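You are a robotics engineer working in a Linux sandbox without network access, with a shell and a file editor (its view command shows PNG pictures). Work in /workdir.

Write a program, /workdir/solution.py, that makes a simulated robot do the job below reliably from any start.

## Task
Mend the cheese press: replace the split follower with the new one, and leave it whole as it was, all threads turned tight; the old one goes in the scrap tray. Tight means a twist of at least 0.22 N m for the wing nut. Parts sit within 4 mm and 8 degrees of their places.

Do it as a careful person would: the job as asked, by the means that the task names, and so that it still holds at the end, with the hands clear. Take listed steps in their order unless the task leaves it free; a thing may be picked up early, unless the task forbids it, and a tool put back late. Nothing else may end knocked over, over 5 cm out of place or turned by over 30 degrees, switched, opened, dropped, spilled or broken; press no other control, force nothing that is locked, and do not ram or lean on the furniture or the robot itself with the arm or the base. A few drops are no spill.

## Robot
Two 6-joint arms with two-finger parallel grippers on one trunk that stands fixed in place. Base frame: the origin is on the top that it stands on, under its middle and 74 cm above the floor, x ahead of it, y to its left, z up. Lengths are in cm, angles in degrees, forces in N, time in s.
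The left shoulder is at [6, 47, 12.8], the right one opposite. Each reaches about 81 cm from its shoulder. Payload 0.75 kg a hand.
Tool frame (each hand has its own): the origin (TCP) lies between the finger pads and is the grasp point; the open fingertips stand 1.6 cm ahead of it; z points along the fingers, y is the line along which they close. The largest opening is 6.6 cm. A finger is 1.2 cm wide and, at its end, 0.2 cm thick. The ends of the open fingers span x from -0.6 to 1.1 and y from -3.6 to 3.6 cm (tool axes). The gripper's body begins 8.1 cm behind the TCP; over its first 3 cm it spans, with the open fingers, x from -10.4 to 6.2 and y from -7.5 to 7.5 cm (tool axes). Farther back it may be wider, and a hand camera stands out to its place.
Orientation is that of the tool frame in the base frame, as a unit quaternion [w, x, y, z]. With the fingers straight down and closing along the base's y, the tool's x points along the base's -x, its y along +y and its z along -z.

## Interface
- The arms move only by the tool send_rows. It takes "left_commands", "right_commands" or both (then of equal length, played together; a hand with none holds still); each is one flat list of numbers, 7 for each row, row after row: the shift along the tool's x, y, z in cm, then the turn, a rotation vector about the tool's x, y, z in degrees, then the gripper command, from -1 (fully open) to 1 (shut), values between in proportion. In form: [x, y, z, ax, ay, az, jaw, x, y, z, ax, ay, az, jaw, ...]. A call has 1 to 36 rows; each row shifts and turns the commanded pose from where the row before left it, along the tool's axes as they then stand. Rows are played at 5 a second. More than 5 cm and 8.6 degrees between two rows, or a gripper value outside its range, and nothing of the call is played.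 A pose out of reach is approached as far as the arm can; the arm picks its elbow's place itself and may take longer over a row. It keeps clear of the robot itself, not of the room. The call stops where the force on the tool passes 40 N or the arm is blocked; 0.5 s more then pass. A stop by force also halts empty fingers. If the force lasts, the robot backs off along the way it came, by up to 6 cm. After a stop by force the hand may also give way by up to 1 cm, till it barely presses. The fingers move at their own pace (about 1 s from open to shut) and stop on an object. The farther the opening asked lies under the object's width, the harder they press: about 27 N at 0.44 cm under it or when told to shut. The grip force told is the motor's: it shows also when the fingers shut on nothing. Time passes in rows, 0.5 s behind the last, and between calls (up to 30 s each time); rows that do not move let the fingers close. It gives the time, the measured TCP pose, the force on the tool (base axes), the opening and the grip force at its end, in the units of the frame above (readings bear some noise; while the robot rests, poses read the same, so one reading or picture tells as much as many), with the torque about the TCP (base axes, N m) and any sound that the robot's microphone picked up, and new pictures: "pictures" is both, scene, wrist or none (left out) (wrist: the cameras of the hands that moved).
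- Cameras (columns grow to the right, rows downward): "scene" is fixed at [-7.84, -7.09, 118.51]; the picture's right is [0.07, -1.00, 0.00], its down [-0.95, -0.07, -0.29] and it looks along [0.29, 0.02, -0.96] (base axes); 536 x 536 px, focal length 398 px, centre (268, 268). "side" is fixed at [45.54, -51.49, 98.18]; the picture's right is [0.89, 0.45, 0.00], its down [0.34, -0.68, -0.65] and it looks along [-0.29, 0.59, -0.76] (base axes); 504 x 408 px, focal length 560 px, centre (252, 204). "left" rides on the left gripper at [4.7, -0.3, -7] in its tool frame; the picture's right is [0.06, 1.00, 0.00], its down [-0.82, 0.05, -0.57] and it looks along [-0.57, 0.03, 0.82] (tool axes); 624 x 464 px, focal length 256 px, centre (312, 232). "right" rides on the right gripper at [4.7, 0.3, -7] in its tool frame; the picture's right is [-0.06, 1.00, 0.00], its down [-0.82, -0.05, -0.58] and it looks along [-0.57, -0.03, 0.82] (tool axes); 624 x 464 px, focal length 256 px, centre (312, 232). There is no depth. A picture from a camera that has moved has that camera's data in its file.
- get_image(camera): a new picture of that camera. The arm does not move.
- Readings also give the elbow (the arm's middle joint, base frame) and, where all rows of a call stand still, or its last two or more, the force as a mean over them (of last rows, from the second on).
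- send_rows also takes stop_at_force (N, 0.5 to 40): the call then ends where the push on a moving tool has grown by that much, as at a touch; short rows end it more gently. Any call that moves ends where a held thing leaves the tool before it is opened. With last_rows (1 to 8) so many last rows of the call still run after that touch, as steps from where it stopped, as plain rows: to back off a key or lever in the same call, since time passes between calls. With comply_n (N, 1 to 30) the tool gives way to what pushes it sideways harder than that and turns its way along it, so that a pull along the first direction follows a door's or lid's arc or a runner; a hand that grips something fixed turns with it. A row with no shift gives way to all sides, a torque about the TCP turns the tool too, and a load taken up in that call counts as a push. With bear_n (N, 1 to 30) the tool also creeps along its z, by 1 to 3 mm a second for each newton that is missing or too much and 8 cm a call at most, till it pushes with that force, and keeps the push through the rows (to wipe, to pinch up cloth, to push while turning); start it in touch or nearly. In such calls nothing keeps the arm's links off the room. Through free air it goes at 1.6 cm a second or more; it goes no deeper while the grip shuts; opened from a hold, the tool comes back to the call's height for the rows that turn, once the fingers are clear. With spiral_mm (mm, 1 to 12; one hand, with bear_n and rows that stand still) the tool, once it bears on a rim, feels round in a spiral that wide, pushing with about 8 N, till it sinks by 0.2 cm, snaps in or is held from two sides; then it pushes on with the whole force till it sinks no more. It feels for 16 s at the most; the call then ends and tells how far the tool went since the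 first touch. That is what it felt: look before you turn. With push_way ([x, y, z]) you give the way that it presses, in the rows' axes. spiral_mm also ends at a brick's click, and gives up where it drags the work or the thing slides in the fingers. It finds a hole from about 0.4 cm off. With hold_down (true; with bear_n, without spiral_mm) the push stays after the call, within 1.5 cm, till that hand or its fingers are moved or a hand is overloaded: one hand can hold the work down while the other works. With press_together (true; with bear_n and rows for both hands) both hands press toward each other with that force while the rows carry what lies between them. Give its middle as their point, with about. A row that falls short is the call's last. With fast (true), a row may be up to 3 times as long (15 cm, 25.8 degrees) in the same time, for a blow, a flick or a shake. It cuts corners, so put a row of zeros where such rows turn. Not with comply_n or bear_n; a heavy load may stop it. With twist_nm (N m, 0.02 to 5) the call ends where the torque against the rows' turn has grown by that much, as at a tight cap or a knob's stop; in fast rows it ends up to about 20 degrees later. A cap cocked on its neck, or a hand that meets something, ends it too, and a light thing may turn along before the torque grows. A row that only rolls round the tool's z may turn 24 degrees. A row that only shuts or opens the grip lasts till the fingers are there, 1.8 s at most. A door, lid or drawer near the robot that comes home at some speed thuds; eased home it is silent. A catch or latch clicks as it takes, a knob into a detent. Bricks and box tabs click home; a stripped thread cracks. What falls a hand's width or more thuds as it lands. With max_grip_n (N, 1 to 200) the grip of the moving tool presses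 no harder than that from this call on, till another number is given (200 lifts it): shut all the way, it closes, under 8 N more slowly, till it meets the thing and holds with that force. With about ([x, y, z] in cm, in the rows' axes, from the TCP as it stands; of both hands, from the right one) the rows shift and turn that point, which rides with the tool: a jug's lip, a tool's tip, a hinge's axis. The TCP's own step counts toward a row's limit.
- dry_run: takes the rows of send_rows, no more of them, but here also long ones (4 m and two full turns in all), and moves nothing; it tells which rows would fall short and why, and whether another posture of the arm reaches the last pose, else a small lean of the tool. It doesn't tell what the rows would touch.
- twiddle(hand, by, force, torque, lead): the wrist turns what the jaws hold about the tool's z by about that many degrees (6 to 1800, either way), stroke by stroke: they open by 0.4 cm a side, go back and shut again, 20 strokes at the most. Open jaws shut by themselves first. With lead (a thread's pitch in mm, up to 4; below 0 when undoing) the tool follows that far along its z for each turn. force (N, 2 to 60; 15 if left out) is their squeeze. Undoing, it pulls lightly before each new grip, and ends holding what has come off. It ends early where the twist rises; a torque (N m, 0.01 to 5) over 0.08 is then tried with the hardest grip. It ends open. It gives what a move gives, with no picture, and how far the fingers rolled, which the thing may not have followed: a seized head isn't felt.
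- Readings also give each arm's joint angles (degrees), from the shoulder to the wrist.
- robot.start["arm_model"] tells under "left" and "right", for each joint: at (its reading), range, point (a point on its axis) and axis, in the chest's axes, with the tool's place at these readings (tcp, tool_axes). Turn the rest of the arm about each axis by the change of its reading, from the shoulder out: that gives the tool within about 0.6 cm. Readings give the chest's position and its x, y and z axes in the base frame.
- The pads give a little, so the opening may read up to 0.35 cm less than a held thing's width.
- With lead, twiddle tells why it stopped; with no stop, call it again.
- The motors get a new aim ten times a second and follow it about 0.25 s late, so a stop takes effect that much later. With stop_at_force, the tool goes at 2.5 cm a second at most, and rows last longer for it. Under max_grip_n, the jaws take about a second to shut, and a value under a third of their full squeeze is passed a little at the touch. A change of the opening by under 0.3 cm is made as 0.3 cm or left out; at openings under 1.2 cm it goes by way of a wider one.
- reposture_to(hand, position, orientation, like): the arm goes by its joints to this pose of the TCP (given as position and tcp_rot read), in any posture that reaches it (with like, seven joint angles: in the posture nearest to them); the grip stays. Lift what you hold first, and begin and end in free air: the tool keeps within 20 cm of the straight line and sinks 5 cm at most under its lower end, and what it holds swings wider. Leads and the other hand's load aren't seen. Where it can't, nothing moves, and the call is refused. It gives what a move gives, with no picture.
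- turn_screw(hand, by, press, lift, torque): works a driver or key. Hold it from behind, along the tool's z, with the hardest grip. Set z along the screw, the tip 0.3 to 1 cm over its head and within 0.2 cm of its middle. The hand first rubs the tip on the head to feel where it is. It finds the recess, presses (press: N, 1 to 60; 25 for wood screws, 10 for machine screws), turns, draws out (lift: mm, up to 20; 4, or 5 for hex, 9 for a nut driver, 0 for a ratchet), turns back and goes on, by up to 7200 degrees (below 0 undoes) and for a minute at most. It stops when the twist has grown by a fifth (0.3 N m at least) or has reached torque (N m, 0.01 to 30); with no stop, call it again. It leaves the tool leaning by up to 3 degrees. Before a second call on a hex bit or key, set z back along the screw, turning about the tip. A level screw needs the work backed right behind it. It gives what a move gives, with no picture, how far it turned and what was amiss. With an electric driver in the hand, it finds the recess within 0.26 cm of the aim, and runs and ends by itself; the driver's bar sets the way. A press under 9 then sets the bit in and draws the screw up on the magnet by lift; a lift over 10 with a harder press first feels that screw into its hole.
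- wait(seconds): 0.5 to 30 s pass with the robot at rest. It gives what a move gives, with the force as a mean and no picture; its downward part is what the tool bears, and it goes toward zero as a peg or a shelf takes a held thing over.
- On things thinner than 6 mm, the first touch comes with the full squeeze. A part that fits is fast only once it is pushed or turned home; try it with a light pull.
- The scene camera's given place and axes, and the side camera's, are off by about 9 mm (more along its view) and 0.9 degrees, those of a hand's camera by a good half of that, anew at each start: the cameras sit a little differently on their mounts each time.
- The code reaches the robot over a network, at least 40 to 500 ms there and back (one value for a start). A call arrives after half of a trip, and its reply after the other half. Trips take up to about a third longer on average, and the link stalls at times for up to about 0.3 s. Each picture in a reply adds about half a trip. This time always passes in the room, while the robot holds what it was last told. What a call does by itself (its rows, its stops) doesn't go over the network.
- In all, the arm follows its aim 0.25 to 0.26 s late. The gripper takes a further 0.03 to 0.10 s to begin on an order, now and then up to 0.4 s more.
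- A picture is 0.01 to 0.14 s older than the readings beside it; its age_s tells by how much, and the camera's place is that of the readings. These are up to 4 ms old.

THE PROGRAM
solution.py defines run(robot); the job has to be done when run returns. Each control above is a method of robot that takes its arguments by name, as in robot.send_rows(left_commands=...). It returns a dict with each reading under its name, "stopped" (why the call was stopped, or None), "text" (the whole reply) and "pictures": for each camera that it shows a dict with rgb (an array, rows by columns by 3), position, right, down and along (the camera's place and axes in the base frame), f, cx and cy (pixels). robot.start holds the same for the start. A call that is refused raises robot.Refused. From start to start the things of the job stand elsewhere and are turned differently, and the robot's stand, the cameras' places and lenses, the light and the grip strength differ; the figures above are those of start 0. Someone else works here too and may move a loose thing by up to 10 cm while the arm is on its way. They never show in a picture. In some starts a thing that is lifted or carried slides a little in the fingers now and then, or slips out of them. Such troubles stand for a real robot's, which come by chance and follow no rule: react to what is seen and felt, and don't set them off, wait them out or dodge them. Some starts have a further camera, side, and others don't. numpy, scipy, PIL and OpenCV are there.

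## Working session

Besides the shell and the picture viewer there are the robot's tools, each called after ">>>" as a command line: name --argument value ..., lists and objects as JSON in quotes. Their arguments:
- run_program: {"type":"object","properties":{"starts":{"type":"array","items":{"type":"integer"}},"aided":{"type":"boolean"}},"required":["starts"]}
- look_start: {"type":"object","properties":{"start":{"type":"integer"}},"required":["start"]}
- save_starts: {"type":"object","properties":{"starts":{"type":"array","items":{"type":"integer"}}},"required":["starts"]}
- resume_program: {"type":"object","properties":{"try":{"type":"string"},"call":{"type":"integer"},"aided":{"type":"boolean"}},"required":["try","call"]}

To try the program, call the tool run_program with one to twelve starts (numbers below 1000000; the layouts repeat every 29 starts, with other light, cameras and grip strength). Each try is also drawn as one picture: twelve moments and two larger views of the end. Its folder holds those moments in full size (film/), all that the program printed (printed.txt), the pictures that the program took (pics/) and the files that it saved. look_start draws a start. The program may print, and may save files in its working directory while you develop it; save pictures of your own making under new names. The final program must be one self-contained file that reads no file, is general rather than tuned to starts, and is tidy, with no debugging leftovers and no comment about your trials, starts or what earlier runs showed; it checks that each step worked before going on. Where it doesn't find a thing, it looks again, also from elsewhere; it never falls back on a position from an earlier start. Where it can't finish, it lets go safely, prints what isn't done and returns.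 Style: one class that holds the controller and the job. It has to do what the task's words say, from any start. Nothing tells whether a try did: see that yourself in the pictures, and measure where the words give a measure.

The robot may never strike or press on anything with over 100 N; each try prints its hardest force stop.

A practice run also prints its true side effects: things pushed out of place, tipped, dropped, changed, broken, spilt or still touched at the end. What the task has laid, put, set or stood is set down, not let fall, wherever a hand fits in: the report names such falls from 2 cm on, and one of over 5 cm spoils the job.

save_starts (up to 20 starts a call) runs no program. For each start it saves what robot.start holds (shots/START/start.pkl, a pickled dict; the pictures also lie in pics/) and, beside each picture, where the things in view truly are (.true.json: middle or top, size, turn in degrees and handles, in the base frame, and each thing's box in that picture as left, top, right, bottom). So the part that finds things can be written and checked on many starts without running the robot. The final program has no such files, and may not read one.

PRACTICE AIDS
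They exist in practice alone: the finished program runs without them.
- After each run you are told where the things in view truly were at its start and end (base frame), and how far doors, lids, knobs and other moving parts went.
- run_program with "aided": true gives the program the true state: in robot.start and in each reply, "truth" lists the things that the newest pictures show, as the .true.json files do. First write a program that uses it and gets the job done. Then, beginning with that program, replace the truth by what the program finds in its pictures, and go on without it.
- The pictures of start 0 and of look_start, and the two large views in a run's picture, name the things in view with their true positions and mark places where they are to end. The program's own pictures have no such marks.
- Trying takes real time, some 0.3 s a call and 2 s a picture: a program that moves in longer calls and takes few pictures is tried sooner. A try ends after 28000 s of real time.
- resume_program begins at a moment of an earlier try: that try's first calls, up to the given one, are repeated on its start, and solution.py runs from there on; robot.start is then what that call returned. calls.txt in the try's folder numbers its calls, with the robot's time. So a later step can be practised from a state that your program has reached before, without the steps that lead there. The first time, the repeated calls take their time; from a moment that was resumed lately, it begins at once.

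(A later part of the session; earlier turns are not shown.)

```bash
cd /workdir; cat src/c_see.py src/d_map.py
```

```text
    # ---------------------------------------------------------------- seeing

    def picture(self, camera):
        for hand in HANDS:
            self.nodes[hand].solids = finger_solids(self.arms[hand].opening) if hand == camera else []
        return make_view(camera, self.robot.get_image(camera=camera)["pictures"][camera])

    def project(self, view, points):
        seen = carry(inv(self.pose(view.eye)), points)
        return seen[..., :2] / np.maximum(seen[..., 2:], 1e-3) * view.focal + view.centre

    def rays(self, view, pixels):
        return unit(np.c_[(pixels - view.centre) / view.focal, np.ones(len(pixels))]
                    @ self.pose(view.eye)[:3, :3].T)

    def render(self, view, pixels, names):
        """The distance and tone that the model shows at these pixels; the table lies behind all."""
        eye, ways = self.position(view.eye), self.rays(view, pixels)
        depth, tone = np.full(len(ways), np.inf), np.tile(TONES[0], (len(ways), 1))
        for name in names:
            back = inv(self.pose(name))
            for solid in self.nodes[name].solids:
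                distance, face = strike(solid, carry(back, eye), ways @ back[:3, :3].T, back[:3, 2])
                nearer = distance < depth
                depth[nearer] = distance[nearer]
                shade = SHADES[face[nearer], None] * (solid.colour not in ("black", "brass", "red"))
                tone[nearer] = TONES[list(COLOURS).index(solid.colour)] + shade
        return depth, tone

    def edges(self, view, names, hiding=None, spacing=4):
        """The points of these things' outlines that a view should show."""
        eye = self.position(view.eye)
        points, tangents, owners = [np.zeros((0, 3))], [np.zeros((0, 3))], []
        for name in names:
            pose = self.pose(name)
            for solid in self.nodes[name].solids:
                if solid.traced:
                    point, tangent = outline(solid, carry(inv(pose), eye), spacing / view.focal)
                    points.append(carry(pose, point))
                    tangents.append(tangent @ pose[:3, :3].T)
                    owners += [name] * len(point)
        point, tangent = np.vstack(points), np.vstack(tangents)
        pixel = self.project(view, point)
        normal = unit(self.project(view, point + 0.01 * tangent) - pixel) @ [[0, 1], [-1, 0]]
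        edges = SimpleNamespace(point=point, across=np.cross(tangent, point - eye), pixel=pixel, normal=normal,
                                owner=np.array(owners, str))
        edges = subset(edges, inside(view, pixel))
        probes = np.vstack([edges.pixel + side * edges.normal for side in (0, 1.5, -1.5)])
        depth, tone = self.render(view, probes, hiding or list(self.nodes))
        count = len(edges.pixel)
        edges.step = tone[count:2 * count] - tone[2 * count:]
        shiny = np.isin(edges.owner, (*NUTS, "tray"))[:, None]  # these may look dark or bright
        edges.step -= 0.9 * shiny * edges.step.mean(1, keepdims=True)
        edges.light = np.where(shiny, 0.1, 0.3)  # what light and shade may add to a step
        shown = depth[:count] > norm(edges.point - eye, axis=1) - 0.01
        return subset(edges, shown & (norm(edges.step, axis=1) > 0.15))

    def slopes(self, view, edges):
        """How far each outline point moves across itself, in pixels, for a change in each state."""
        eye = self.pose(view.eye)
        seen = carry(inv(eye), edges.point)
        across = edges.normal * view.focal / seen[:, 2:]
        gradient = np.c_[across, -(across * seen[:, :2]).sum(1) / seen[:, 2]] @ eye[:3, :3].T
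        per_twist = np.c_[gradient, np.cross(edges.point, gradient)]
        slopes = -per_twist @ self.sensitivity(view.eye)
        for name in set(edges.owner):
            own = edges.owner == name
            slopes[own] += per_twist[own] @ self.sensitivity(name)
        return slopes

    def fit(self, view, names=None):
        """Corrects the model by a picture. Returns the share of each thing's outline that was found."""
        names, shares = names or list(self.nodes), defaultdict(float)
        prior, total = inv(self.covariance), np.zeros(len(self.covariance))
        for limit in (14, 8, 5, 3, 3):
            edges = self.edges(view, names)
            if not len(edges.point):
                return shares
            slopes = self.slopes(view, edges)
            reach = np.clip(3 * np.sqrt(((slopes @ self.covariance) * slopes).sum(1)), 3, limit)
            distance, strength = nearest_edges(view, edges, reach)
            miss = distance
            for scale in np.geomspace(1, 0.22, 6):
                weighted = slopes.T * (strength / 4 / (1 + (miss / (scale * reach)) ** 2) ** 2)
                information = weighted @ slopes + prior
                change = np.linalg.solve(information, weighted @ distance - prior @ total)
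                miss = distance - slopes @ change
            self.correct(change)
            total += change
        covariance = inv(information)
        self.covariance = (covariance + covariance.T) / 2
        found = (strength > 0) & (abs(miss) < 1.5)
        for name in map(str, set(edges.owner)):
            own = np.isin(edges.owner, self.family(name))
            shares[name] = self.share(view, name, subset(edges, own), found[own])
        return shares

    def share(self, view, name, edges, found):
        """How much of a thing's outline was found: of the edges across its length or of those
        along it, whichever is less. Edges count for little if their colours are wrong."""
        contrast = np.minimum(norm(edges.step, axis=1, keepdims=True), 0.8)
        weights = contrast * unit(edges.across @ self.pose(name)[:3, :2]) ** 2
        overall = (found @ weights).sum() / (weights.sum() + 2)
        return min(*(found @ weights + 1.5 * overall) / (weights.sum(0) + 1.5),
                   2.2 * likeness(view, edges, edges.pixel[None], 2.5)[0])

    def lock_on(self, view, names, moves):
        """Tries many rigid moves of an outline, and lets the filter account for the best one."""
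        edges = self.edges(view, names, spacing=10)
        if len(edges.point) < 10:
            return
        pixels = self.project(view, np.array([carry(move, edges.point) for move in moves]))
        distance = ((pixels[likeness(view, edges, pixels, 3).argmax()] - edges.pixel) * edges.normal).sum(1)
        slopes = self.slopes(view, edges)
        self.correct(np.linalg.solve(slopes.T @ slopes + 100 * inv(self.covariance), slopes.T @ distance))

    def supported(self, name):
        """Whether a part can lie where the model has it: borne up round its middle, and not inside anything."""
        pose, heights, rim = self.pose(name), self.heights(name), self.footprint(name)
        points = carry(pose, np.vstack([rim, rim + (0, 0, PARTS[name].height)]))
        floor, props = (look_up(change(heights, 3), points) for change in (ndimage.grey_erosion, ndimage.grey_dilation))
        levers = (points - points.mean(0))[points[:, 2] < props + 0.7] @ unit(lattice(*[steps(1, 1)] * 2, [0])).T
        return (points[:, 2] > floor - 0.7).all() and (levers > -1).any(0).all()

    def match(self, view, name):
        """Fits the model, and tells how well a thing shows: not at all, if its place is unsure or can't be."""
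        share, slot = self.fit(view)[name], self.nodes[name].slot
        likely = self.covariance[slot, slot].trace() < 25 and (name not in self.fallen or self.supported(name))
        return Match(share * likely, self.position(name), self.snapshot())

    def search(self, view, name, poses, shifts, deviations, hiding=None):
        """Tries a thing in each of these poses with each of these shifts, and fits the model from
        the likeliest ones. Returns the best match."""
        node, before, scores, matches = self.nodes[name], self.snapshot(), [], []
        back, step = inv(self.pose(node.parent)), norm(np.diff(shifts, axis=0), axis=1).min()
        gap = max(0.7 * step * view.focal / norm(poses[0][:3, 3] - self.position(view.eye)), 2.5)
        for pose in poses:
            self.place(name, node.parent, back @ pose, deviations)
            edges = self.edges(view, self.family(name), hiding, spacing=6)
            edges = subset(edges, slice(None, None, len(edges.point) // 90 + 1))
            pixels = self.project(view, edges.point + shifts[:, None])
            scores.append(likeness(view, edges, pixels, gap) if len(edges.point) > 5 else np.zeros(len(shifts)))
        scores = np.array(scores) * (1 - 0.15 * norm(shifts, axis=1) / norm(shifts, axis=1).max())
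        for _ in range(6):
            i, j = np.unravel_index(scores.argmax(), scores.shape)
            scores[:, norm(shifts - shifts[j], axis=1) < 4 * step] = 0
            self.place(name, node.parent, back @ rigid(shifts[j]) @ poses[i], deviations)
            matches.append(self.match(view, name))
            self.restore(before)
        return max(matches, key=first)

    def refit(self, view, name):
        """Fits the model with more play for one thing."""
        self.loosen(name, spread((0.3, 0.3, 0.01), (0.05, 0.05, 50 / LENGTHS[name])))
        return self.match(view, name)

    def search_nearby(self, view, name):
        """Searches for a thing that may have shifted a little where it stands, or slid in the fingers."""
        pose, parent = self.pose(name), self.nodes[name].parent
        pivot, turns = rigid(pose[:3, 3]), steps(10, 1) * (40 / LENGTHS[name]) if name in SYMMETRIES else [0]
        if parent in HANDS:
            shifts, deviations = lattice([0], [0], steps(1.5, 0.15)), spread((0.15, 0.15, 0.4), (1, 1, 6))
            if name == "bar":
                pivot = self.pose(parent) @ rigid(FINGERTIP - (0, 0, 0.6), (90 * DEG, 0, 0))
        else:
            shifts, deviations = lattice(steps(2, 0.2), steps(2, 0.2), [0]), spread((1, 1, 0.03), (0.1, 0.1, 8))
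        poses = [pivot @ upright((0, 0, 0), turn) @ inv(pivot) @ pose for turn in turns]
        return self.search(view, name, poses, shifts, deviations)

    def find(self, view, name, point, extent):
        """Seeks a thing up to `extent` from a point. One that fell may lie on others, lean, or have toppled."""
        before, fallen, yaw = self.snapshot(), name in self.fallen, yaw_of(self.pose(name))
        span = steps(extent, min(LENGTHS[name] / 12.5, 0.8))
        places = (*point[:2], 0) + lattice(span, span, [0])
        places[:, 2] = look_up(ndimage.grey_opening(self.heights(name), 3), places.round())
        twins = [self.position(nut) for nut in NUTS if nut != name]
        places = places[inside(view, self.project(view, places)) & (places[:, 2] < (STUD_TOP if fallen else 1))
                        & ((norm(places[:, None] - twins, axis=2) > 3).all(1) | (name not in NUTS))]
        if len(places) < 10:
            return Match(0, point, before)
        guesses = [(np.eye(4), (0.02, 0.02))]
        if fallen:
            guesses += [(pose, (0.02, 0.02)) for pose in PARTS[name].toppled]
            guesses += [(np.eye(4), PARTS[name].tilts)] if PARTS[name].tilts else []
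        middle, matches, self.nodes[name].parent = np.median(places, 0), [], None
        for pose, tilts in guesses:
            period = SYMMETRIES.get(name, 0) if abs(pose[2, 2]) > 0.9 else 360
            poses = [upright(middle, yaw + turn) @ pose for turn in steps(period / 2, 7.5 if LENGTHS[name] > 6 else 15)]
            match = self.search(view, name, poses, places - middle, spread((10, 10, max(tilts) / 8), (*tilts, 10)),
                                self.family(name))
            doubt = 0.15 if name == "bar" and matches else 0  # any long edge may pass for a toppled bar
            matches.append(match._replace(share=match.share - doubt))
        self.restore(before)
        return max(matches, key=first)

    def recognise(self, view, names):
        """Brings the model up to date by a picture. Returns those of the things that it doesn't show."""
        for name in ("base", "tray", *PARTS):
            if self.nodes[name].parent is None:
                self.loosen(name, spread((0.1, 0.1, 0.001), (0.001, 0.001, 0.4)))
            elif self.nodes[name].parent in HANDS:
                self.loosen(name, spread((0.03, 0.03, 0.15), (0.5, 0.5, 20 / LENGTHS[name])))
        if self.held(self.hand):  # a load may nudge what lies loose in the press
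            for name in ("mould", "new follower"):
                self.loosen(name, spread((0.06, 0.06, 0.001), 0.001))
        before = self.snapshot()
        shares, model = self.fit(view), self.snapshot()
        weakest = min(names, key=lambda name: shares[name])
        held = self.nodes[weakest].parent in HANDS
        for enough, remedy in ((SURE, self.refit), (SURE if held else FOUND, self.search_nearby)):
            if shares[weakest] < enough:
                self.restore(before)
                share, _, other = remedy(view, weakest)
                if share > max(shares[weakest] + 0.1, FOUND):
                    shares[weakest], model = share, other
        missing = [name for name in names if shares[name] < SEEN]
        self.restore(before if missing else model)
        return missing

    def sight(self, hand, *names):
        """Takes a picture, and makes sure that it shows these things where they should be."""
        missing = self.recognise(self.picture(hand), names)
        self.lost = self.lost.difference(names).union(missing)
        if missing:
            raise Setback(f"the {missing[0]} isn't seen where it should be")

    # -------------------------------------------------------------- planning

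    def chart(self, views):
        """Maps the table top, and what else stands on it, by the wood's colour."""
        shape, distance = MAP_SHAPE[:2], ndimage.distance_transform_edt
        table, foreign, framed = np.zeros((3, *shape), bool)
        sure = (norm(MAP_POINTS - self.position("base"), axis=1) < 20).reshape(shape)
        for view in views:
            eye, pixels = self.position(view.eye), self.project(view, MAP_POINTS)
            frame = inside(view, pixels) & (norm(MAP_POINTS - eye, axis=1) < 1.35 * eye[2])
            framed |= frame.reshape(shape)
            shown = frame & np.isinf(self.render(view, pixels, self.nodes)[0])
            shown = ndimage.binary_erosion(shown.reshape(shape), iterations=2, border_value=1)
            warmth = sample(view.tones, pixels.reshape(*shape, 2)) @ [1, 0, -1]
            if (shown & sure).sum() > 30:
                warmth /= np.percentile(warmth[shown & sure], 65)
                table |= ndimage.binary_opening(shown & (warmth > 0.8) & (warmth < 1.5), np.ones((4, 4)))
                patches = ndimage.label(table)[0]
                table &= np.bincount(patches.ravel())[patches] > 100
                foreign |= shown & (warmth < 0.55)
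                sure = table
        hull = cv2.convexHull(cv2.findNonZero(table.astype(np.uint8)))
        top = cv2.fillConvexPoly(np.zeros(shape, np.uint8), hull, 1)
        clutter = morph(morph(top & foreign & ~table, cv2.MORPH_CLOSE, 3), cv2.MORPH_OPEN, 5)
        clutter |= ~framed & (distance(clutter == 0) < distance(~table))  # it may go on out of sight
        clutter = morph(clutter, cv2.MORPH_CLOSE, 17)
        wall = (top == 0) & (MAP_POINTS[:, 0] < -12).reshape(shape)  # there may be one behind the table
        self.table, self.clutter = top > clutter, np.where(wall, MAP_SHAPE[2], UNKNOWN_HEIGHT * clutter)

    def heights(self, without):
        """How high things stand over each cell of the table, one of them left out."""
        left_out = ("mast", *self.family(without)) if without else ("mast",)
        heights, sky = self.clutter.flatten(), np.array([0, 0, 1e4])
        for name in SOLIDS:
            back = inv(self.pose(name))
            near = np.flatnonzero((norm(carry(back, MAP_POINTS)[:, :2], axis=1) < 16) | (name == "stand"))
            for solid in self.nodes[name].solids if name not in left_out else []:
                for corner in lattice((-0.25, 0.25), (-0.25, 0.25), [0]):
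                    ways = unit(MAP_POINTS[near] + corner - sky)
                    distance = strike(solid, carry(back, sky), ways @ back[:3, :3].T, back[:3, 2])[0]
                    heights[near] = np.maximum(heights[near], sky[2] + distance * ways[:, 2])
        return heights.reshape(MAP_SHAPE[:2])

    def room(self, without):
        """The distance from each cell of the workspace to the nearest obstacle. The robot itself
        keeps the hands off its shoulders, so a smaller gap will do there."""
        heights, cells = self.heights(without), MAP_CORNER + np.moveaxis(np.indices(MAP_SHAPE), 0, -1)
        heights[:, [0, -1]] = np.inf  # there may be walls beyond the shoulders
        gaps = [ndimage.distance_transform_edt(cells[..., 2] > heights[..., None] + 0.5),
                norm(carry(inv(self.pose("mast")), cells)[..., :2], axis=-1) - MAST_RADIUS]
        for offsets in (cells - arm.shoulder for arm in self.arms.values()):
            gaps.append(2.5 * np.maximum(norm(offsets[..., :2], axis=-1) - SHOULDER_RADIUS, offsets[..., 2]))
        return np.min(gaps, 0).clip(0)

    def footprint(self, name):
        """Points on the rim of a part's foot, and its middle."""
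        part = PARTS[name]
        points = lattice(np.linspace(-0.5, 0.5, 9), (-0.5, 0, 0.5), [0])
        return (unit(points) / 2 if part.round else points) * (part.length, part.breadth, 0)

    def clearance(self, hand, poses, room, load=()):
        """How near the hand, its arm and these further points come to anything, at each pose."""
        shoulder = self.arms[hand].shoulder
        points = np.array([(0, 0, -HAND_LENGTH), *HAND_OUTLINE, *load])
        points = np.einsum("nij,pj->pni", poses[:, :3, :3], points) + poses[:, :3, 3]
        half = (points[0] - shoulder) / 2
        upward = unit([0, 0, 1] - unit(half) * unit(half)[:, 2:])
        bend = upward * np.sqrt(np.maximum(LINK_LENGTH ** 2 - (half ** 2).sum(1, keepdims=True), 0))
        links = np.array([shoulder + (1 + t) * half + (1 - abs(t)) * bend for t in np.linspace(-0.5, 1, 10)])
        return np.minimum(look_up(room, points).min(0), look_up(room, links).min(0) - LINK_RADIUS)

    def strain(self, hand, pose, room, rise, shifts=((0, 0, 0),)):
        """How awkward it is to work with the tool in this pose and `rise` above it, for each shift."""
        poses = np.tile(pose, (len(shifts), 1, 1))
        poses[:, :3, 3] += shifts
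        wrists = carry(pose, (0, 0, -HAND_LENGTH)) + shifts - self.arms[hand].shoulder
        gap, reach = self.clearance(hand, poses, room), norm(wrists + (0, 0, rise), axis=1)
        azimuth, lean = bearing(wrists.T), tilt_of(pose @ FINGERS_DOWN)
        roll = abs(wrap(yaw_of(pose @ FINGERS_DOWN) - azimuth)) + lean
        slack = np.min([(WRIST_REACH - reach) / 3, (167 - roll) / 10, (160 - abs(azimuth)) / 15, gap - 0.3], 0)
        finger_gap = look_up(room, carry(pose, FINGER_OUTLINE)[:, None] + shifts).min(0)
        cost = (shortfall(13, abs(reach - 36)) ** 2 / 25 + (roll / 100) ** 4 + (azimuth / 140) ** 4
                + lean / 3 + (lean / 20) ** 6 + 8 * shortfall(slack, 1) ** 2
                + shortfall(gap, 5) ** 3 / 2 + 100 * shortfall(finger_gap, 1))
        return np.where(slack > 0, cost, np.inf)

    def toppled(self, name):
        return tilt_of(self.pose(name)) > 50

    def holds(self, name, toppled):
        """The ways to hold a part: the hand, its heading to the part, its lean as it grips, and the
        tilts that it needs room for where it lets go, the first being the one in which it does."""
        headings = CIRCLE if PARTS[name].round else (0, 180)
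        if not toppled:
            ways = [(heading, lean, [(lean, 0)], 0) for heading in headings for lean in LEANS]
        elif name == "bar":  # let go aslant, it tips over
            ways = [(heading, 0, [(0, bank)], 0) for heading in (90, 270) for bank in (BANK, -BANK)]
        else:  # so does the block, which is first moved to where there is room for that, if need be
            inverted, swings = tilt_of(self.pose(name)) > 135, [(SWING, 0), (-SWING, 0)]
            leans = {heading: SWING if heading >= 180 else -SWING for heading in (CIRCLE if inverted else (0, 180))}
            ways = [(heading, lean, [(-lean, 0), (lean, 0)], 0) for heading, lean in leans.items()]
            ways += [(heading, lean, [(lean, 0), *swings], 40) for heading in range(0, 360, 90) for lean in LEANS]
        return [Hold(hand, *way) for hand in HANDS for way in ways]

    def grasp(self, name, hold):
        """The tool's pose for gripping a part where it now is."""
        part, pose = PARTS[name], self.pose(name)
        if not self.toppled(name):
            return pose @ stance((0, 0, part.tips), hold.heading, hold.lean)
        middle, beyond = carry(pose, (0, 0, part.height / 2)), 0.6 if part.round else -0.2
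        return stance(middle, bearing(pose[:3, 2]) + hold.heading, hold.lean) @ rigid((0, 0, beyond))

    def tipping(self, name, hold):
        """How a part will stand on its spot as the hand lets go."""
        part = PARTS[name]
        pose = stance((0, 0, 0), hold.heading, *hold.tilts[0]) @ inv(self.grasp(name, hold)) @ self.pose(name)
        pose[:3, 3] = 0, 0, part.breadth / 2 * norm(pose[:2, 2]) + part.height * max(-pose[2, 2], 0)
        return pose

    def route(self, name, goal):
        """Chooses how to hold a part and where to put it, for its goal: the "press", the "tray" or
        the "table". Where no hold serves well all the way, that is a spot on the table to go on from."""
        part, room, toppled = PARTS[name], self.room(name), self.toppled(name)
        home, seat = ("tray", (0, 0, TRAY_FLOOR)) if goal == "tray" else ("base", self.seat(name))
        spots, crowding = self.free_spots(name)
        points = {home: carry(self.pose(home), [seat]), None: spots}
        yaws = {home: [yaw_of(self.pose(home))] if name == "bar" else CIRCLE, None: CIRCLE}
        rises = defaultdict(lambda: 6, base=part.entry + 1.5 - SEATS[name][2])

        @lru_cache(None)
        def strain(parent, hand, heading, tilt):
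            return self.strain(hand, stance((0, 0, part.tips), heading, *tilt), room, rises[parent], points[parent])

        def strains(parent, hold):
            return np.array([sum(strain(parent, hold.hand, (yaw + hold.heading) % 360, tilt) for tilt in hold.tilts)
                             for yaw in yaws[parent]])

        onward = np.min([strains(None, hold) + strains(home, hold).min() for hold in self.holds(name, False)], 0)
        extras = {None: 10 + crowding + onward, home: np.inf if toppled or goal == "table" else 0}
        plan, least = None, np.inf
        for hold in self.holds(name, toppled):
            grasp = self.grasp(name, hold)
            take = hold.cost + self.strain(hold.hand, grasp, room, rises[self.nodes[name].parent])
            take += 10 * sum(norm(turn_of(inv(miss) @ grasp)) < 25 * DEG for miss in self.misses)
            for parent, extra in extras.items():
                costs = take + strains(parent, hold) + extra
                if costs.min(initial=np.inf) < least:
                    least, (i, j) = costs.min(), np.unravel_index(costs.argmin(), costs.shape)
                    local = inv(self.pose(parent)) @ upright(points[parent][j], yaws[parent][i])
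                    final = parent == home or goal == "table" and not toppled
                    plan = SimpleNamespace(hold=hold, parent=parent, local=local, final=final)
        if plan and plan.parent is None:
            self.spots[name] = plan.local
        return plan

    def free_spots(self, name):
        """Points on the table, and how crowded the part would lie there at each heading."""
        free = self.table & (self.heights(name) < 0.3)
        for other, pose in self.spots.items():
            if other != name:
                extent = np.array([PARTS[other].length, PARTS[other].breadth]) / 2
                free &= (abs(carry(inv(pose), MAP_POINTS)[:, :2]) > extent).any(1).reshape(free.shape)
        margins = ndimage.distance_transform_edt(free)
        points = MAP_POINTS[(margins.ravel() > 3) & (MAP_POINTS.sum(1) % 2 == 0)]
        rims = [carry(upright((0, 0, 0), yaw), self.footprint(name)) for yaw in CIRCLE]
        margin = np.array([look_up(margins, points[:, None] + rim).min(1) for rim in rims])
        cost = 0.7 * shortfall(margin, 5.5) ** 2 + norm(points - self.position("base"), axis=1) / 15
        return points, np.where(margin > 1.5, cost, np.inf)

    def window(self, nut):
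        """The hand for a nut, and the middle heading of the half turn that it best rolls through."""
        room, point, options = self.room(nut), carry(self.pose("base"), SEATS[nut]), []
        for hand, roll in itertools.product(HANDS, steps(75, 7.5)):
            heading = bearing(point - self.arms[hand].shoulder) + roll
            cost = sum(self.strain(hand, stance(point, heading + turn), room, 3.5)[0] for turn in steps(90, 15))
            options.append((cost, hand, heading))
        cost, hand, heading = min(options)
        if np.isinf(cost):
            raise Unfinished(f"the {nut} is out of reach")
        return hand, heading

    def beside(self, hand, pose):
        """A pose a little to the freer side of this one, where the load doesn't hide its place."""
        poses = np.array([pose @ rigid((0, side, 0)) for side in (3, -3)])
        gaps = np.minimum(self.clearance(hand, poses, self.room(self.held(hand))), 3)
        return poses[(gaps - norm(poses[:, :3, 3] - self.arms[hand].shoulder, axis=1) / 10).argmax()]

    def vantages(self, point, lowest=OVERVIEW, hands=HANDS):
        """Up to four hands and poses from which to look down on a point from different sides."""
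        room, options, chosen = self.room(None), [], {}
        for heading, distance, height in itertools.product(CIRCLE, (4, 11, 18, 25), range(lowest, OVERVIEW + 1, 5)):
            pose = upright((*point[:2], height), heading) @ stance((-distance, 0, 0), 0)
            cost = (distance + height) / 4 + shortfall(look_up(room, carry(pose, [FINGERTIP]))[0], 8) ** 2
            options += [(cost + self.strain(hand, pose, room, 0)[0], hand, heading, pose) for hand in hands]
        for cost, hand, heading, pose in sorted(options, key=first):
            if np.isfinite(cost) and all(abs(wrap(heading - other)) > 40 for other in chosen):
                chosen[heading] = hand, pose
        return list(chosen.values())[:4]
```

```bash
cd /workdir; cat src/e_move.py
```

```text
    # ---------------------------------------------------------------- moving

    def held(self, hand):
        return next((name for name in PARTS if self.nodes[name].parent == hand), None)

    def send(self, hand, moves, **options):
        """Plays rows of shift and turn with the present grip. Returns why they were stopped, or None."""
        self.hand, arm, stopped = hand, self.arms[hand], None
        rows = [[*move, arm.jaw] for move in moves]
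        while rows and not stopped:
            commands, rows = np.ravel(rows[:36]).tolist(), rows[36:]
            stopped = self.read(self.robot.send_rows(**{hand + "_commands": commands}, **options))["stopped"]
        if stopped:
            arm.lag = np.zeros(6)
        name = self.held(hand)
        if name and arm.opening < min(PARTS[name].width, PARTS[name].height) - 0.9:
            self.drop(name)
            raise Setback(f"the {name} slipped out of the fingers")
        return stopped

    def drop(self, name):
        """Guesses where a part that left the fingers has fallen: into its seat, or else on the table."""
        pose, local = self.pose(name), inv(self.pose("base")) @ self.pose(name)
        if norm((local[:3, 3] - self.seat(name))[:2]) < 12:
            self.place(name, "base", upright(self.seat(name), yaw_of(local)), spread((0.1, 0.1, 0.01), 0.1))
        else:
            self.place(name, None, upright(pose[:3, 3] * (1, 1, 0), yaw_of(pose)), spread(1, 10))
        self.lost.add(name)
        self.fallen.add(name)

    def grip(self, hand, opening):
        arm = self.arms[hand]
        jaw = 1 - 2 * opening / FULL_OPENING
        if jaw != arm.jaw:
            arm.jaw = jaw
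            self.send(hand, np.zeros((2, 6)))

    def wrist(self, hand):
        """How far the hand is rolled from the middle of its range, counter-clockwise from above."""
        arm = self.arms[hand]
        return to_polar(arm.shoulder, self.forward(hand, arm.angles)[0])[3]

    def roll(self, hand, angle, pace=22.5, **options):
        """Turns the hand about its fingers, counter-clockwise from above."""
        angle = np.clip(self.wrist(hand) + angle, -ROLL_LIMIT, ROLL_LIMIT) - self.wrist(hand)
        count = int(abs(angle) / pace) + 1
        return self.send(hand, [(0, 0, 0, 0, 0, -angle / count)] * count, **options)

    def follow(self, hand, poses):
        """Leads the tool through these poses. Until it is there, each joint's aim runs ahead by
        what friction holds it back."""
        arm = self.arms[hand]
        stiction = STICTION * [1, norm((poses[-1][:3, 3] - arm.shoulder)[:2]) / 38, 1, 1, 1, 1]
        angles, lead = arm.angles, np.clip(arm.lag, -stiction, stiction) / 2
        aims = [angles + lead]
        for pose in poses:
            goal = self.inverse(hand, pose @ inv(self.nodes[hand].local), angles + arm.errors) - arm.errors
            angles, lead = goal, np.clip(lead + 8 * (goal - angles), -stiction, stiction)
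            aims.append(angles + lead)
        arm.lag = angles - arm.angles
        aims = [self.forward(hand, aim)[0] for aim in (*aims, aims[-1], angles)]
        moves = [inv(a) @ b for a, b in zip(aims, aims[1:])]
        moves = np.array([np.r_[move[:3, 3], turn_of(move) / DEG] for move in moves])
        pieces = 1 + np.maximum(norm(moves[:, :3], axis=1) // 4.8, norm(moves[:, 3:], axis=1) // 8.4).astype(int)
        return self.send(hand, np.repeat(moves / pieces[:, None], pieces, axis=0))

    def path(self, hand, corners, pace):
        """Poses `pace` apart through these polar corners."""
        shoulder, poses = self.arms[hand].shoulder, []
        for a, b in zip(corners, corners[1:]):
            radius, azimuth, height, roll, *tilt = b - a
            length = norm([radius, azimuth * DEG * max(a[0], b[0]), height])
            swing = abs(azimuth) * np.sin(max(norm(a[4:]), norm(b[4:])) * DEG)
            count = int(max(length / pace, (norm([azimuth + roll, *tilt]) + swing) / 7)) + 1
            poses += [from_polar(shoulder, self.within_reach(hand, polar)) for polar in np.linspace(a, b, count + 1)[1:]]
        return poses

    def within_reach(self, hand, polar):
        """A polar pose, leaning no farther than the wrist bends and no higher than the arm reaches."""
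        shoulder, polar = self.arms[hand].shoulder, np.r_[polar[:5], min(polar[5], 42 - polar[2])]
        wrist = carry(from_polar(shoulder, polar), (0, 0, -HAND_LENGTH)) - shoulder
        highest = np.sqrt(max((WRIST_REACH + 0.3) ** 2 - wrist[:2] @ wrist[:2], 100))
        return polar - [0, 0, shortfall(highest, wrist[2]), 0, 0, 0]

    def move(self, hand, goal, pace=2.5):
        shoulder = self.arms[hand].shoulder
        corners = [to_polar(shoulder, self.pose(hand)), to_polar(shoulder, goal)]
        return self.follow(hand, self.path(hand, corners, pace))

    def rise(self, hand, height, pace=2.5):
        self.move(hand, raised(self.pose(hand), height), pace)

    def lower(self, hand, goal):
        """Sinks to a goal, or until the load rests, in short steps that are each steered anew."""
        start = (self.pose(hand) - goal)[2, 3]
        for height in np.linspace(start, 0, int(max(start, 0) + 1.9))[1:]:
            self.move(hand, raised(goal, height), 0.35)
            if (self.pose(hand) - goal)[2, 3] > height + 0.5 or self.arms[hand].force[2] > CONTACT_FORCE:
                return

    def settle(self, hand, goal, tolerance, lever=3.0):
        """Moves in free air until the fingertips, and points `lever` to either side of them, are
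        within `tolerance` of their goal (in height, within 0.15)."""
        points = FINGERTIP + lattice((-lever, lever), [0], [0])
        for _ in range(9):
            gaps = carry(goal, points) - carry(self.pose(hand), points)
            if norm(gaps[:, :2], axis=1).max() < tolerance and abs(gaps[:, 2]).max() < 0.15:
                return
            if self.move(hand, goal, 1.5) or self.arms[hand].force[2] > CONTACT_FORCE:
                break
        if abs(self.position(hand) - goal[:3, 3]).max() > tolerance + 0.25:
            raise Setback(f"the {hand} hand met something")

    def travel(self, hand, goal):
        """Goes up, across and down, by the shortest way that keeps hand and load clear."""
        shoulder, name = self.arms[hand].shoulder, self.held(hand)
        room, pace = self.room(name), 2.5 if name else 3.2
        points = FINGERTIP + lattice([0], (-3.5, 0, 3.5), [0])
        if name:
            points = np.vstack([points, carry(self.nodes[name].local, self.footprint(name))])
        start, end = to_polar(shoulder, self.pose(hand)), to_polar(shoulder, goal)
        ways = []
        for height, radius in itertools.product(np.arange(max(start[2], end[2]), 38, 3), (np.inf, 42, 30)):
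            a, b = (np.r_[polar[:2], height, polar[3:]] for polar in (start, end))
            drawn_in = [np.r_[radius, polar[1:]] for polar in (a, b) if polar[0] > radius]
            corners = [self.within_reach(hand, polar) for polar in (a, *drawn_in, b)]
            poses = self.path(hand, corners, pace)
            gaps = self.clearance(hand, np.array(poses), room, points)
            ways.append(((shortfall(gaps, 4) ** 3).sum() + (len(poses) + height) / 10, corners))
        corners = min(ways, key=first)[1] if ways else []
        stopped = self.follow(hand, self.path(hand, [start, *corners, self.within_reach(hand, end)], pace))
        if stopped or norm((self.pose(hand) - goal)[:2, 3]) > 2.5:
            raise Setback(f"the {hand} hand was held up on its way")

    def rest(self, hand):
        goal = rigid(self.arms[hand].shoulder + REST) @ FINGERS_DOWN
        if norm((self.pose(hand) - goal)[:3, 3]) > 4:
            self.travel(hand, goal)

    def reach(self, hand, goal):
        """Travels once the other hand is out of the way."""
        self.rest(HANDS[hand == "left"])
        self.travel(hand, goal)
```

```bash
cd /workdir; cat src/f_job.py
```

```text
    # --------------------------------------------------------------- finding

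    def calibrate_camera(self, hand):
        """Finds how a hand's camera sits on its mount, from the fingers in its picture."""
        self.grip(hand, FULL_OPENING)
        for turn in (0, 60, -120):
            self.rest(hand)
            self.roll(hand, turn)
            view, before = self.picture(hand), self.snapshot()
            shifts = lattice(steps(1.8, 0.15), steps(1.8, 0.15), steps(1.8, 0.25)) @ self.pose(view.eye)[:3, :3].T
            self.lock_on(view, [hand], [rigid(shift) for shift in shifts])
            if self.fit(view, [hand])[hand] > SURE:
                return
            self.restore(before)
        raise Unfinished(f"the {hand} hand's camera doesn't show its fingers")

    def calibrate_arm(self, hand, name):
        """Finds an arm's joint errors by looking at a known thing from two sides."""
        turns, looks = lattice(steps(10, 0.8), steps(10, 0.8), steps(6, 3)) * DEG, 0
        for _, pose in self.vantages(self.position(name), hands=[hand]):
            self.reach(hand, pose)
            view, before = self.picture(hand), self.snapshot()
            eye = self.pose(view.eye)
            self.lock_on(view, list(SOLIDS), [eye @ rigid(turn=turn) @ inv(eye) for turn in turns])
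            if self.fit(view)[name] < SURE:
                self.restore(before)
            elif (looks := looks + 1) == 2:
                break
        if not looks:
            self.lost.add(name)
            raise Setback(f"the {hand} hand's camera doesn't show the {name}")

    def look_for(self, name, hand, pose, point, extent):
        """The best match for a lost thing as seen from a pose: where it was, or else near a point."""
        self.grip(hand, FULL_OPENING)
        self.reach(hand, pose)
        self.loosen(hand + " arm", JOINT_ERROR / 8)
        view = self.picture(hand)
        elsewhere = self.find(view, name, point, extent)
        if name in self.fallen and self.nodes[name].parent is None:
            return elsewhere
        nearby = self.search_nearby(view, name)
        return nearby if nearby.share > max(FOUND, elsewhere.share - 0.15) else elsewhere

    def seek(self, name):
        """Looks for a thing round its last place, then all over the table. Checks each glimpse from close by."""
        if self.nodes[name].parent == "base":
            self.seek("base")
        here, close = self.position(name), CLOSE_UP if name in PARTS else OVERVIEW
        areas = [(here, 13, close), (here, 20, OVERVIEW), *((middle, 24, OVERVIEW) for middle in QUARTERS)]
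        for point, extent, height in areas:
            for vantage in self.vantages(point, height):
                glimpse = self.look_for(name, *vantage, point, extent)
                for closer in self.vantages(glimpse.point, close)[:2] if glimpse.share > SEEN else []:
                    match = self.look_for(name, *closer, glimpse.point, 5)
                    if match.share > FOUND and match.share + glimpse.share > SURE + SEEN:
                        self.restore(match.model)
                        self.lost.discard(name)
                        return
        raise Unfinished(f"the {name} can't be found")

    def survey(self):
        """Finds the press, the tray and the new follower, calibrates the arms and maps the table."""
        for hand in HANDS:
            self.insist(self.calibrate_camera, hand)
        view = self.picture("scene")
        for name, seat in SEATS.items():
            if name != "new follower":
                play = spread((0.06, 0.06, 0.02), (0.05, 0.05, 5 if name in NUTS else 0.3))
                self.place(name, "base", rigid(seat), play)
        for name in ("base", "tray", "new follower"):
            self.place(name, None, rigid((*QUARTERS[0], 0)), spread(1, 1))
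            match = self.find(view, name, np.mean(QUARTERS, 0), 44)
            if match.share > FOUND:
                self.restore(match.model)
            else:
                self.insist(self.seek, name)
        hands = sorted(HANDS, key=lambda hand: norm(self.position("base") - self.arms[hand].shoulder))
        for hand, name in zip(hands, ("base", "tray")):
            self.insist(self.calibrate_arm, hand, name)
        self.insist(self.rest, hands[1])
        self.chart(self.picture(camera) for camera in ("scene", *HANDS))
        self.reserve()

    def reserve(self):
        """Keeps room on the table for the big parts before the small ones are put down."""
        before = self.snapshot()
        for name in (*NUTS, "bar", "block"):
            self.nodes[name].solids = []
        self.route("split follower", "tray")
        self.restore(before)
        self.route("bar", "table")

    # ------------------------------------------------------------- wing nuts

    def seat(self, name):
        """A part's place on the press."""
        return np.add(SEATS[name], (0, 0, THREAD_PITCH * np.clip(self.turns.get(name, 0), 0, THREAD_TURNS)))

    def heading(self, hand):
        return yaw_of(self.pose(hand) @ FINGERS_DOWN)

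    def over_nut(self, nut, heading):
        """The tool's pose for turning a nut: its roll axis lies along the stud."""
        tips = 0.6 - 0.025 * np.clip(self.turns[nut], 0, THREAD_TURNS)
        return stance(carry(self.pose("base"), self.seat(nut) + (0, 0, tips)), heading) @ rigid((FINGERTIP[0], 0, 0))

    def straddle(self, nut, way):
        """Sets open fingers on both sides of a nut's hub, ready to turn it this way.
        Returns the hand and the heading at which its strokes end."""
        hand, middle = self.window(nut)
        self.grip(hand, FULL_OPENING)
        self.reach(hand, raised(self.over_nut(nut, middle), 4.5))
        self.sight(hand, "base", nut)
        turn = np.clip(wrap(yaw_of(self.pose(nut)) - middle + way * 20, 180) - way * 20, -90, 90)
        self.roll(hand, turn)
        self.sight(hand, "base", nut)
        self.settle(hand, raised(self.over_nut(nut, middle + turn), 1.2), 0.3)
        self.sight(hand, "base", nut)
        self.settle(hand, self.over_nut(nut, middle + turn), 0.08)
        return hand, middle + way * 90

    def stroke(self, hand, nut, way, end, angle):
        """Grips a nut and turns it by `angle`, or up to the heading `end`. Returns whether it came tight."""
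        hub = (0, 0, FINGERTIP[2])
        self.grip(hand, 0)
        if not 1.35 < self.arms[hand].opening < 2.4:
            raise Setback(f"the fingers missed the hub of the {nut}")
        start, point = self.wrist(hand), carry(self.pose(hand), hub)
        angle = min(angle, wrap(way * (end - self.heading(hand)) - 90) + 90)
        torque, pace = (JAM_TORQUE, 22.5) if way > 0 else (TIGHT_TORQUE, 22.5 if self.turns[nut] > 0.9 else 7)
        tight = self.roll(hand, way * angle, pace, twist_nm=torque)
        if tight:
            tight = self.roll(hand, start + way * (angle + 8) - self.wrist(hand), 3, twist_nm=torque)
        turned = self.wrist(hand) - start
        self.turns[nut] += turned / 360
        if abs(turned) > 150:  # the hand has swung round the stud, which shows where that is
            shift = (point + carry(self.pose(hand), hub)) / 2 - carry(self.pose("base"), SEATS[nut])
            self.nodes["base"].local = rigid(shift * (0.6, 0.6, 0)) @ self.pose("base")
        yaw = self.heading(hand) - way * 14 - yaw_of(self.pose("base"))
        self.place(nut, "base", upright(self.seat(nut), yaw), spread((0.02, 0.02, 0.03), (0.1, 0.1, 12)))
        self.grip(hand, FULL_OPENING)
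        return bool(tight)

    def wind_back(self, hand, nut, way, end):
        """Rolls the open fingers back round a nut for the next stroke."""
        self.settle(hand, self.over_nut(nut, self.heading(hand)), 0.5)
        if self.roll(hand, wrap(end - way * 90 - self.heading(hand)) - way * 90, twist_nm=0.3):
            raise Setback(f"the fingers caught beside the {nut}")
        self.settle(hand, self.over_nut(nut, self.heading(hand)), 0.12)

    def turn_nut(self, nut, way, turns):
        """Undoes a nut (way 1) or does it up (-1), in half-turn strokes, until it is so many turns
        backed off. Returns whether it came tight first."""
        hand, end = self.straddle(nut, way)
        for _ in range(4 * int(THREAD_TURNS)):
            tight = self.stroke(hand, nut, way, end, 360 * max(way * (turns - self.turns[nut]), 0))
            if tight or way * (turns - self.turns[nut]) < 0.05:
                self.rise(hand, 4)
                self.sight(hand, "base", nut)
                return tight
            self.wind_back(hand, nut, way, end)
        raise Setback(f"the {nut} doesn't turn")

    def remove_nut(self, nut):
        if self.nodes[nut].parent == "base" and nut not in self.fallen:
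            self.turns[nut] = min(self.turns[nut], THREAD_TURNS - 0.6)
            if self.turn_nut(nut, 1, THREAD_TURNS + 0.4):
                raise Setback(f"the {nut} jams")
        self.bring(nut, "table")
        self.turns[nut] = THREAD_TURNS

    def run_down(self, nut, turns=-0.03):
        """Turns a nut down to the bar. Returns whether it came tight there."""
        tight = self.turn_nut(nut, -1, turns)
        if tight and self.turns[nut] > 1:
            raise Setback(f"the {nut} binds before it is down")
        return tight

    def tighten(self, nut):
        if not self.run_down(nut, min(self.turns[nut], 0) - 1.5):
            raise Setback(f"the {nut} doesn't come tight")

    # -------------------------------------------------------------- carrying

    def take(self, name, plan):
        """Grips a part as planned and lifts it clear."""
        part, node, hand = PARTS[name], self.nodes[name], plan.hold.hand
        grasp, toppled = partial(self.grasp, name, plan.hold), self.toppled(name)
        self.grip(hand, part.opening)
        self.reach(hand, raised(grasp(), 7))
        self.sight(hand, name)
        self.move(hand, raised(grasp(), part.height - part.tips + (2.2 if toppled else 0.7)))
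        self.sight(hand, name)
        self.misses.append(grasp())
        self.settle(hand, grasp(), 0.1)
        self.grip(hand, 0)
        if abs(self.arms[hand].opening - (min(part.width, part.height) if toppled else part.width)) > 0.6:
            raise Setback(f"the fingers missed the {name}")
        self.misses.clear()
        self.loosen(name, spread((0.12, 0.15, 0.01), (0.1, 0.1, 40 / part.length)))
        self.sight(hand, name)
        plan.local = plan.local @ self.tipping(name, plan.hold)
        origin, start = SimpleNamespace(final=False, parent=node.parent, local=node.local), self.pose(hand)
        self.targets = [plan, plan, origin]
        self.fallen.discard(name)
        self.hand_on(name, hand, spread(0.06, 1.5))
        if origin.parent == "base":
            self.rise(hand, part.entry + 1.5 - self.position(name)[2], 0.5)
            if "base" in self.recognise(self.picture(hand), ["base", name]) or self.position(name)[2] < part.entry:
                self.lower(hand, start)
                self.hand_on(name, "base", spread(0.3, 5))
                raise Setback(f"the {name} doesn't come off")
        else:
            self.rise(hand, 2, 0.5)

    def carrying(self, name, parent, local, height):
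        """The tool's pose that has the held part at a height over this pose."""
        return raised(self.pose(parent) @ local, height) @ inv(self.nodes[name].local)

    def insert(self, name, local):
        """Starts the held part into the press. Where it catches, tries a little to each side."""
        part, hand = PARTS[name], self.nodes[name].parent
        goal, entry = partial(self.carrying, name, "base", local), part.entry - local[2, 3]
        self.reach(hand, self.beside(hand, goal(entry + 1.8)))
        self.sight(hand, name, "base")
        self.settle(hand, goal(entry + 0.7), 0.12)
        self.sight(hand, name)
        for x, y in ((0, 0), (0.15, 0), (-0.15, 0), (0, 0.15), (0, -0.15), (0.3, 0), (-0.3, 0)):
            self.settle(hand, goal(entry + 0.3) @ rigid((x, y, 0)), 0.06, 10 if name == "bar" else 1)
            self.lower(hand, goal(entry - 0.6) @ rigid((x, y, 0)))
            self.sight(hand, name)
            if carry(self.pose(name), self.footprint(name))[:, 2].max() < part.entry - 0.15:
                return
        raise Setback(f"the {name} doesn't go into the press")

    def put(self, name, parent, local):
        """Sets the held part down at a pose on the press, in the tray or on the table, and lets go."""
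        part, hand, goal = PARTS[name], self.nodes[name].parent, partial(self.carrying, name, parent, local)
        if parent == "base":
            self.insert(name, local)
        else:
            self.reach(hand, goal(3.5))
            self.sight(hand, name, parent or name)
        unguided = parent == "base" and part.round  # no stud centres these parts
        for play in (0.13, 0.2, TOLERANCE):
            if unguided:
                self.lower(hand, goal(0.4))
                self.settle(hand, goal(0.4), 0.08, 1)
            self.lower(hand, goal(-0.1))
            self.sight(hand, name)
            if self.sits(name, parent, local, play if unguided else TOLERANCE):
                break
        else:
            raise Setback(f"the {name} doesn't go down into its place")
        self.hand_on(name, parent, spread(0.15, 2))
        self.assume(name, local, spread((10, 10, 0.05), (0.2, 0.2, 90)))
        self.grip(hand, part.opening)
        self.rise(hand, part.height - part.tips + 2, 1.5)
        if tilt_of(local) > 5:  # it tips over from there
            self.drop(name)
            self.seek(name)
        else:
            self.sight(hand, name)

    def sits(self, name, parent, local, play):
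        """Whether a part is down and level at this pose; on the press, no more than `play` aside."""
        gap = inv(self.pose(parent) @ local) @ self.pose(name)
        aside, above = (play, TOLERANCE) if parent == "base" else (2, 0.6)
        return norm(gap[:2, 3]) < aside and gap[2, 3] < above and tilt_of(gap) < 4 + 30 / PARTS[name].length

    def bring(self, name, goal):
        """Takes a part from wherever it is to its goal, in as many stages as that needs."""
        for _ in range(ATTEMPTS):
            if self.nodes[name].parent not in HANDS:
                plan = self.route(name, goal)
                if not plan:
                    break
                self.take(name, plan)
            target, self.targets = self.targets[0], self.targets[1:] or self.targets
            self.put(name, target.parent, target.local)
            self.spots.pop(name, None)
            if target.final:
                return
        raise Unfinished(f"the {name} can't be brought to the {goal}")

    # --------------------------------------------------------------- the job

    def back_off(self):
        if not self.held(self.hand):
            self.grip(self.hand, FULL_OPENING)
        self.rise(self.hand, 4, 1)

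    def insist(self, step, *arguments):
        """Carries out a step. After a setback, backs off, finds what is lost and has another go."""
        trouble = None
        for _ in range(ATTEMPTS):
            try:
                if trouble:
                    self.back_off()
                    for name in [] if self.held(self.hand) else sorted(self.lost):
                        self.seek(name)
                return step(*arguments)
            except Setback as setback:
                trouble = str(setback)
                print(f"Setback: {trouble}.")
        raise Unfinished(trouble)

    def inspect(self):
        """Looks the press over, and takes the hands away."""
        names = ("new follower", "block", "bar", *NUTS)
        for hand, pose in self.vantages(self.position("base"))[:1]:
            self.reach(hand, pose)
            self.sight(hand, "base", "bar")
        for hand in HANDS:
            self.rest(hand)
        for name in names:
            if not self.sits(name, "base", rigid(SEATS[name]), TOLERANCE):
                raise Unfinished(f"the {name} isn't in its place")

    def let_go(self):
        """Lowers whatever is held until it rests, opens the fingers and takes the hands away."""
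        hand, name = self.hand, self.held(self.hand)
        with suppress(Setback):
            if name:
                self.lower(hand, raised(self.pose(hand), -self.position(name)[2]))
                self.hand_on(name, None, spread(0.15, 2))
        with suppress(Setback):
            self.back_off()
            self.rest(hand)

    def mend(self):
        tasks = [
            ("find the press, the tray and the new follower", self.survey),
            *((f"take off the {nut}", self.remove_nut, nut) for nut in NUTS),
            *((f"take off the {name}", self.bring, name, "table") for name in ("bar", "block")),
            ("put the split follower in the scrap tray", self.bring, "split follower", "tray"),
            *((f"fit the {name}", self.bring, name, "press") for name in ("new follower", "block", "bar", NUTS[0])),
            ("run the first nut down", self.run_down, NUTS[0]),
            ("fit the second nut", self.bring, NUTS[1], "press"),
            *((f"tighten the {nut}", self.tighten, nut) for nut in reversed(NUTS)),
            ("make sure that the second nut is still tight", self.tighten, NUTS[1]),
            ("look the press over", self.inspect),
        ]
        for done, (_, step, *arguments) in enumerate(tasks):
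            try:
                self.insist(step, *arguments)
            except (Unfinished, self.robot.Refused) as reason:
                print(f"Stopped, as {reason}. Not done: {'; '.join(task[0] for task in tasks[done:])}.")
                self.let_go()
                return
        print("The press is mended.")


def run(robot):
    PressMender(robot).mend()
```

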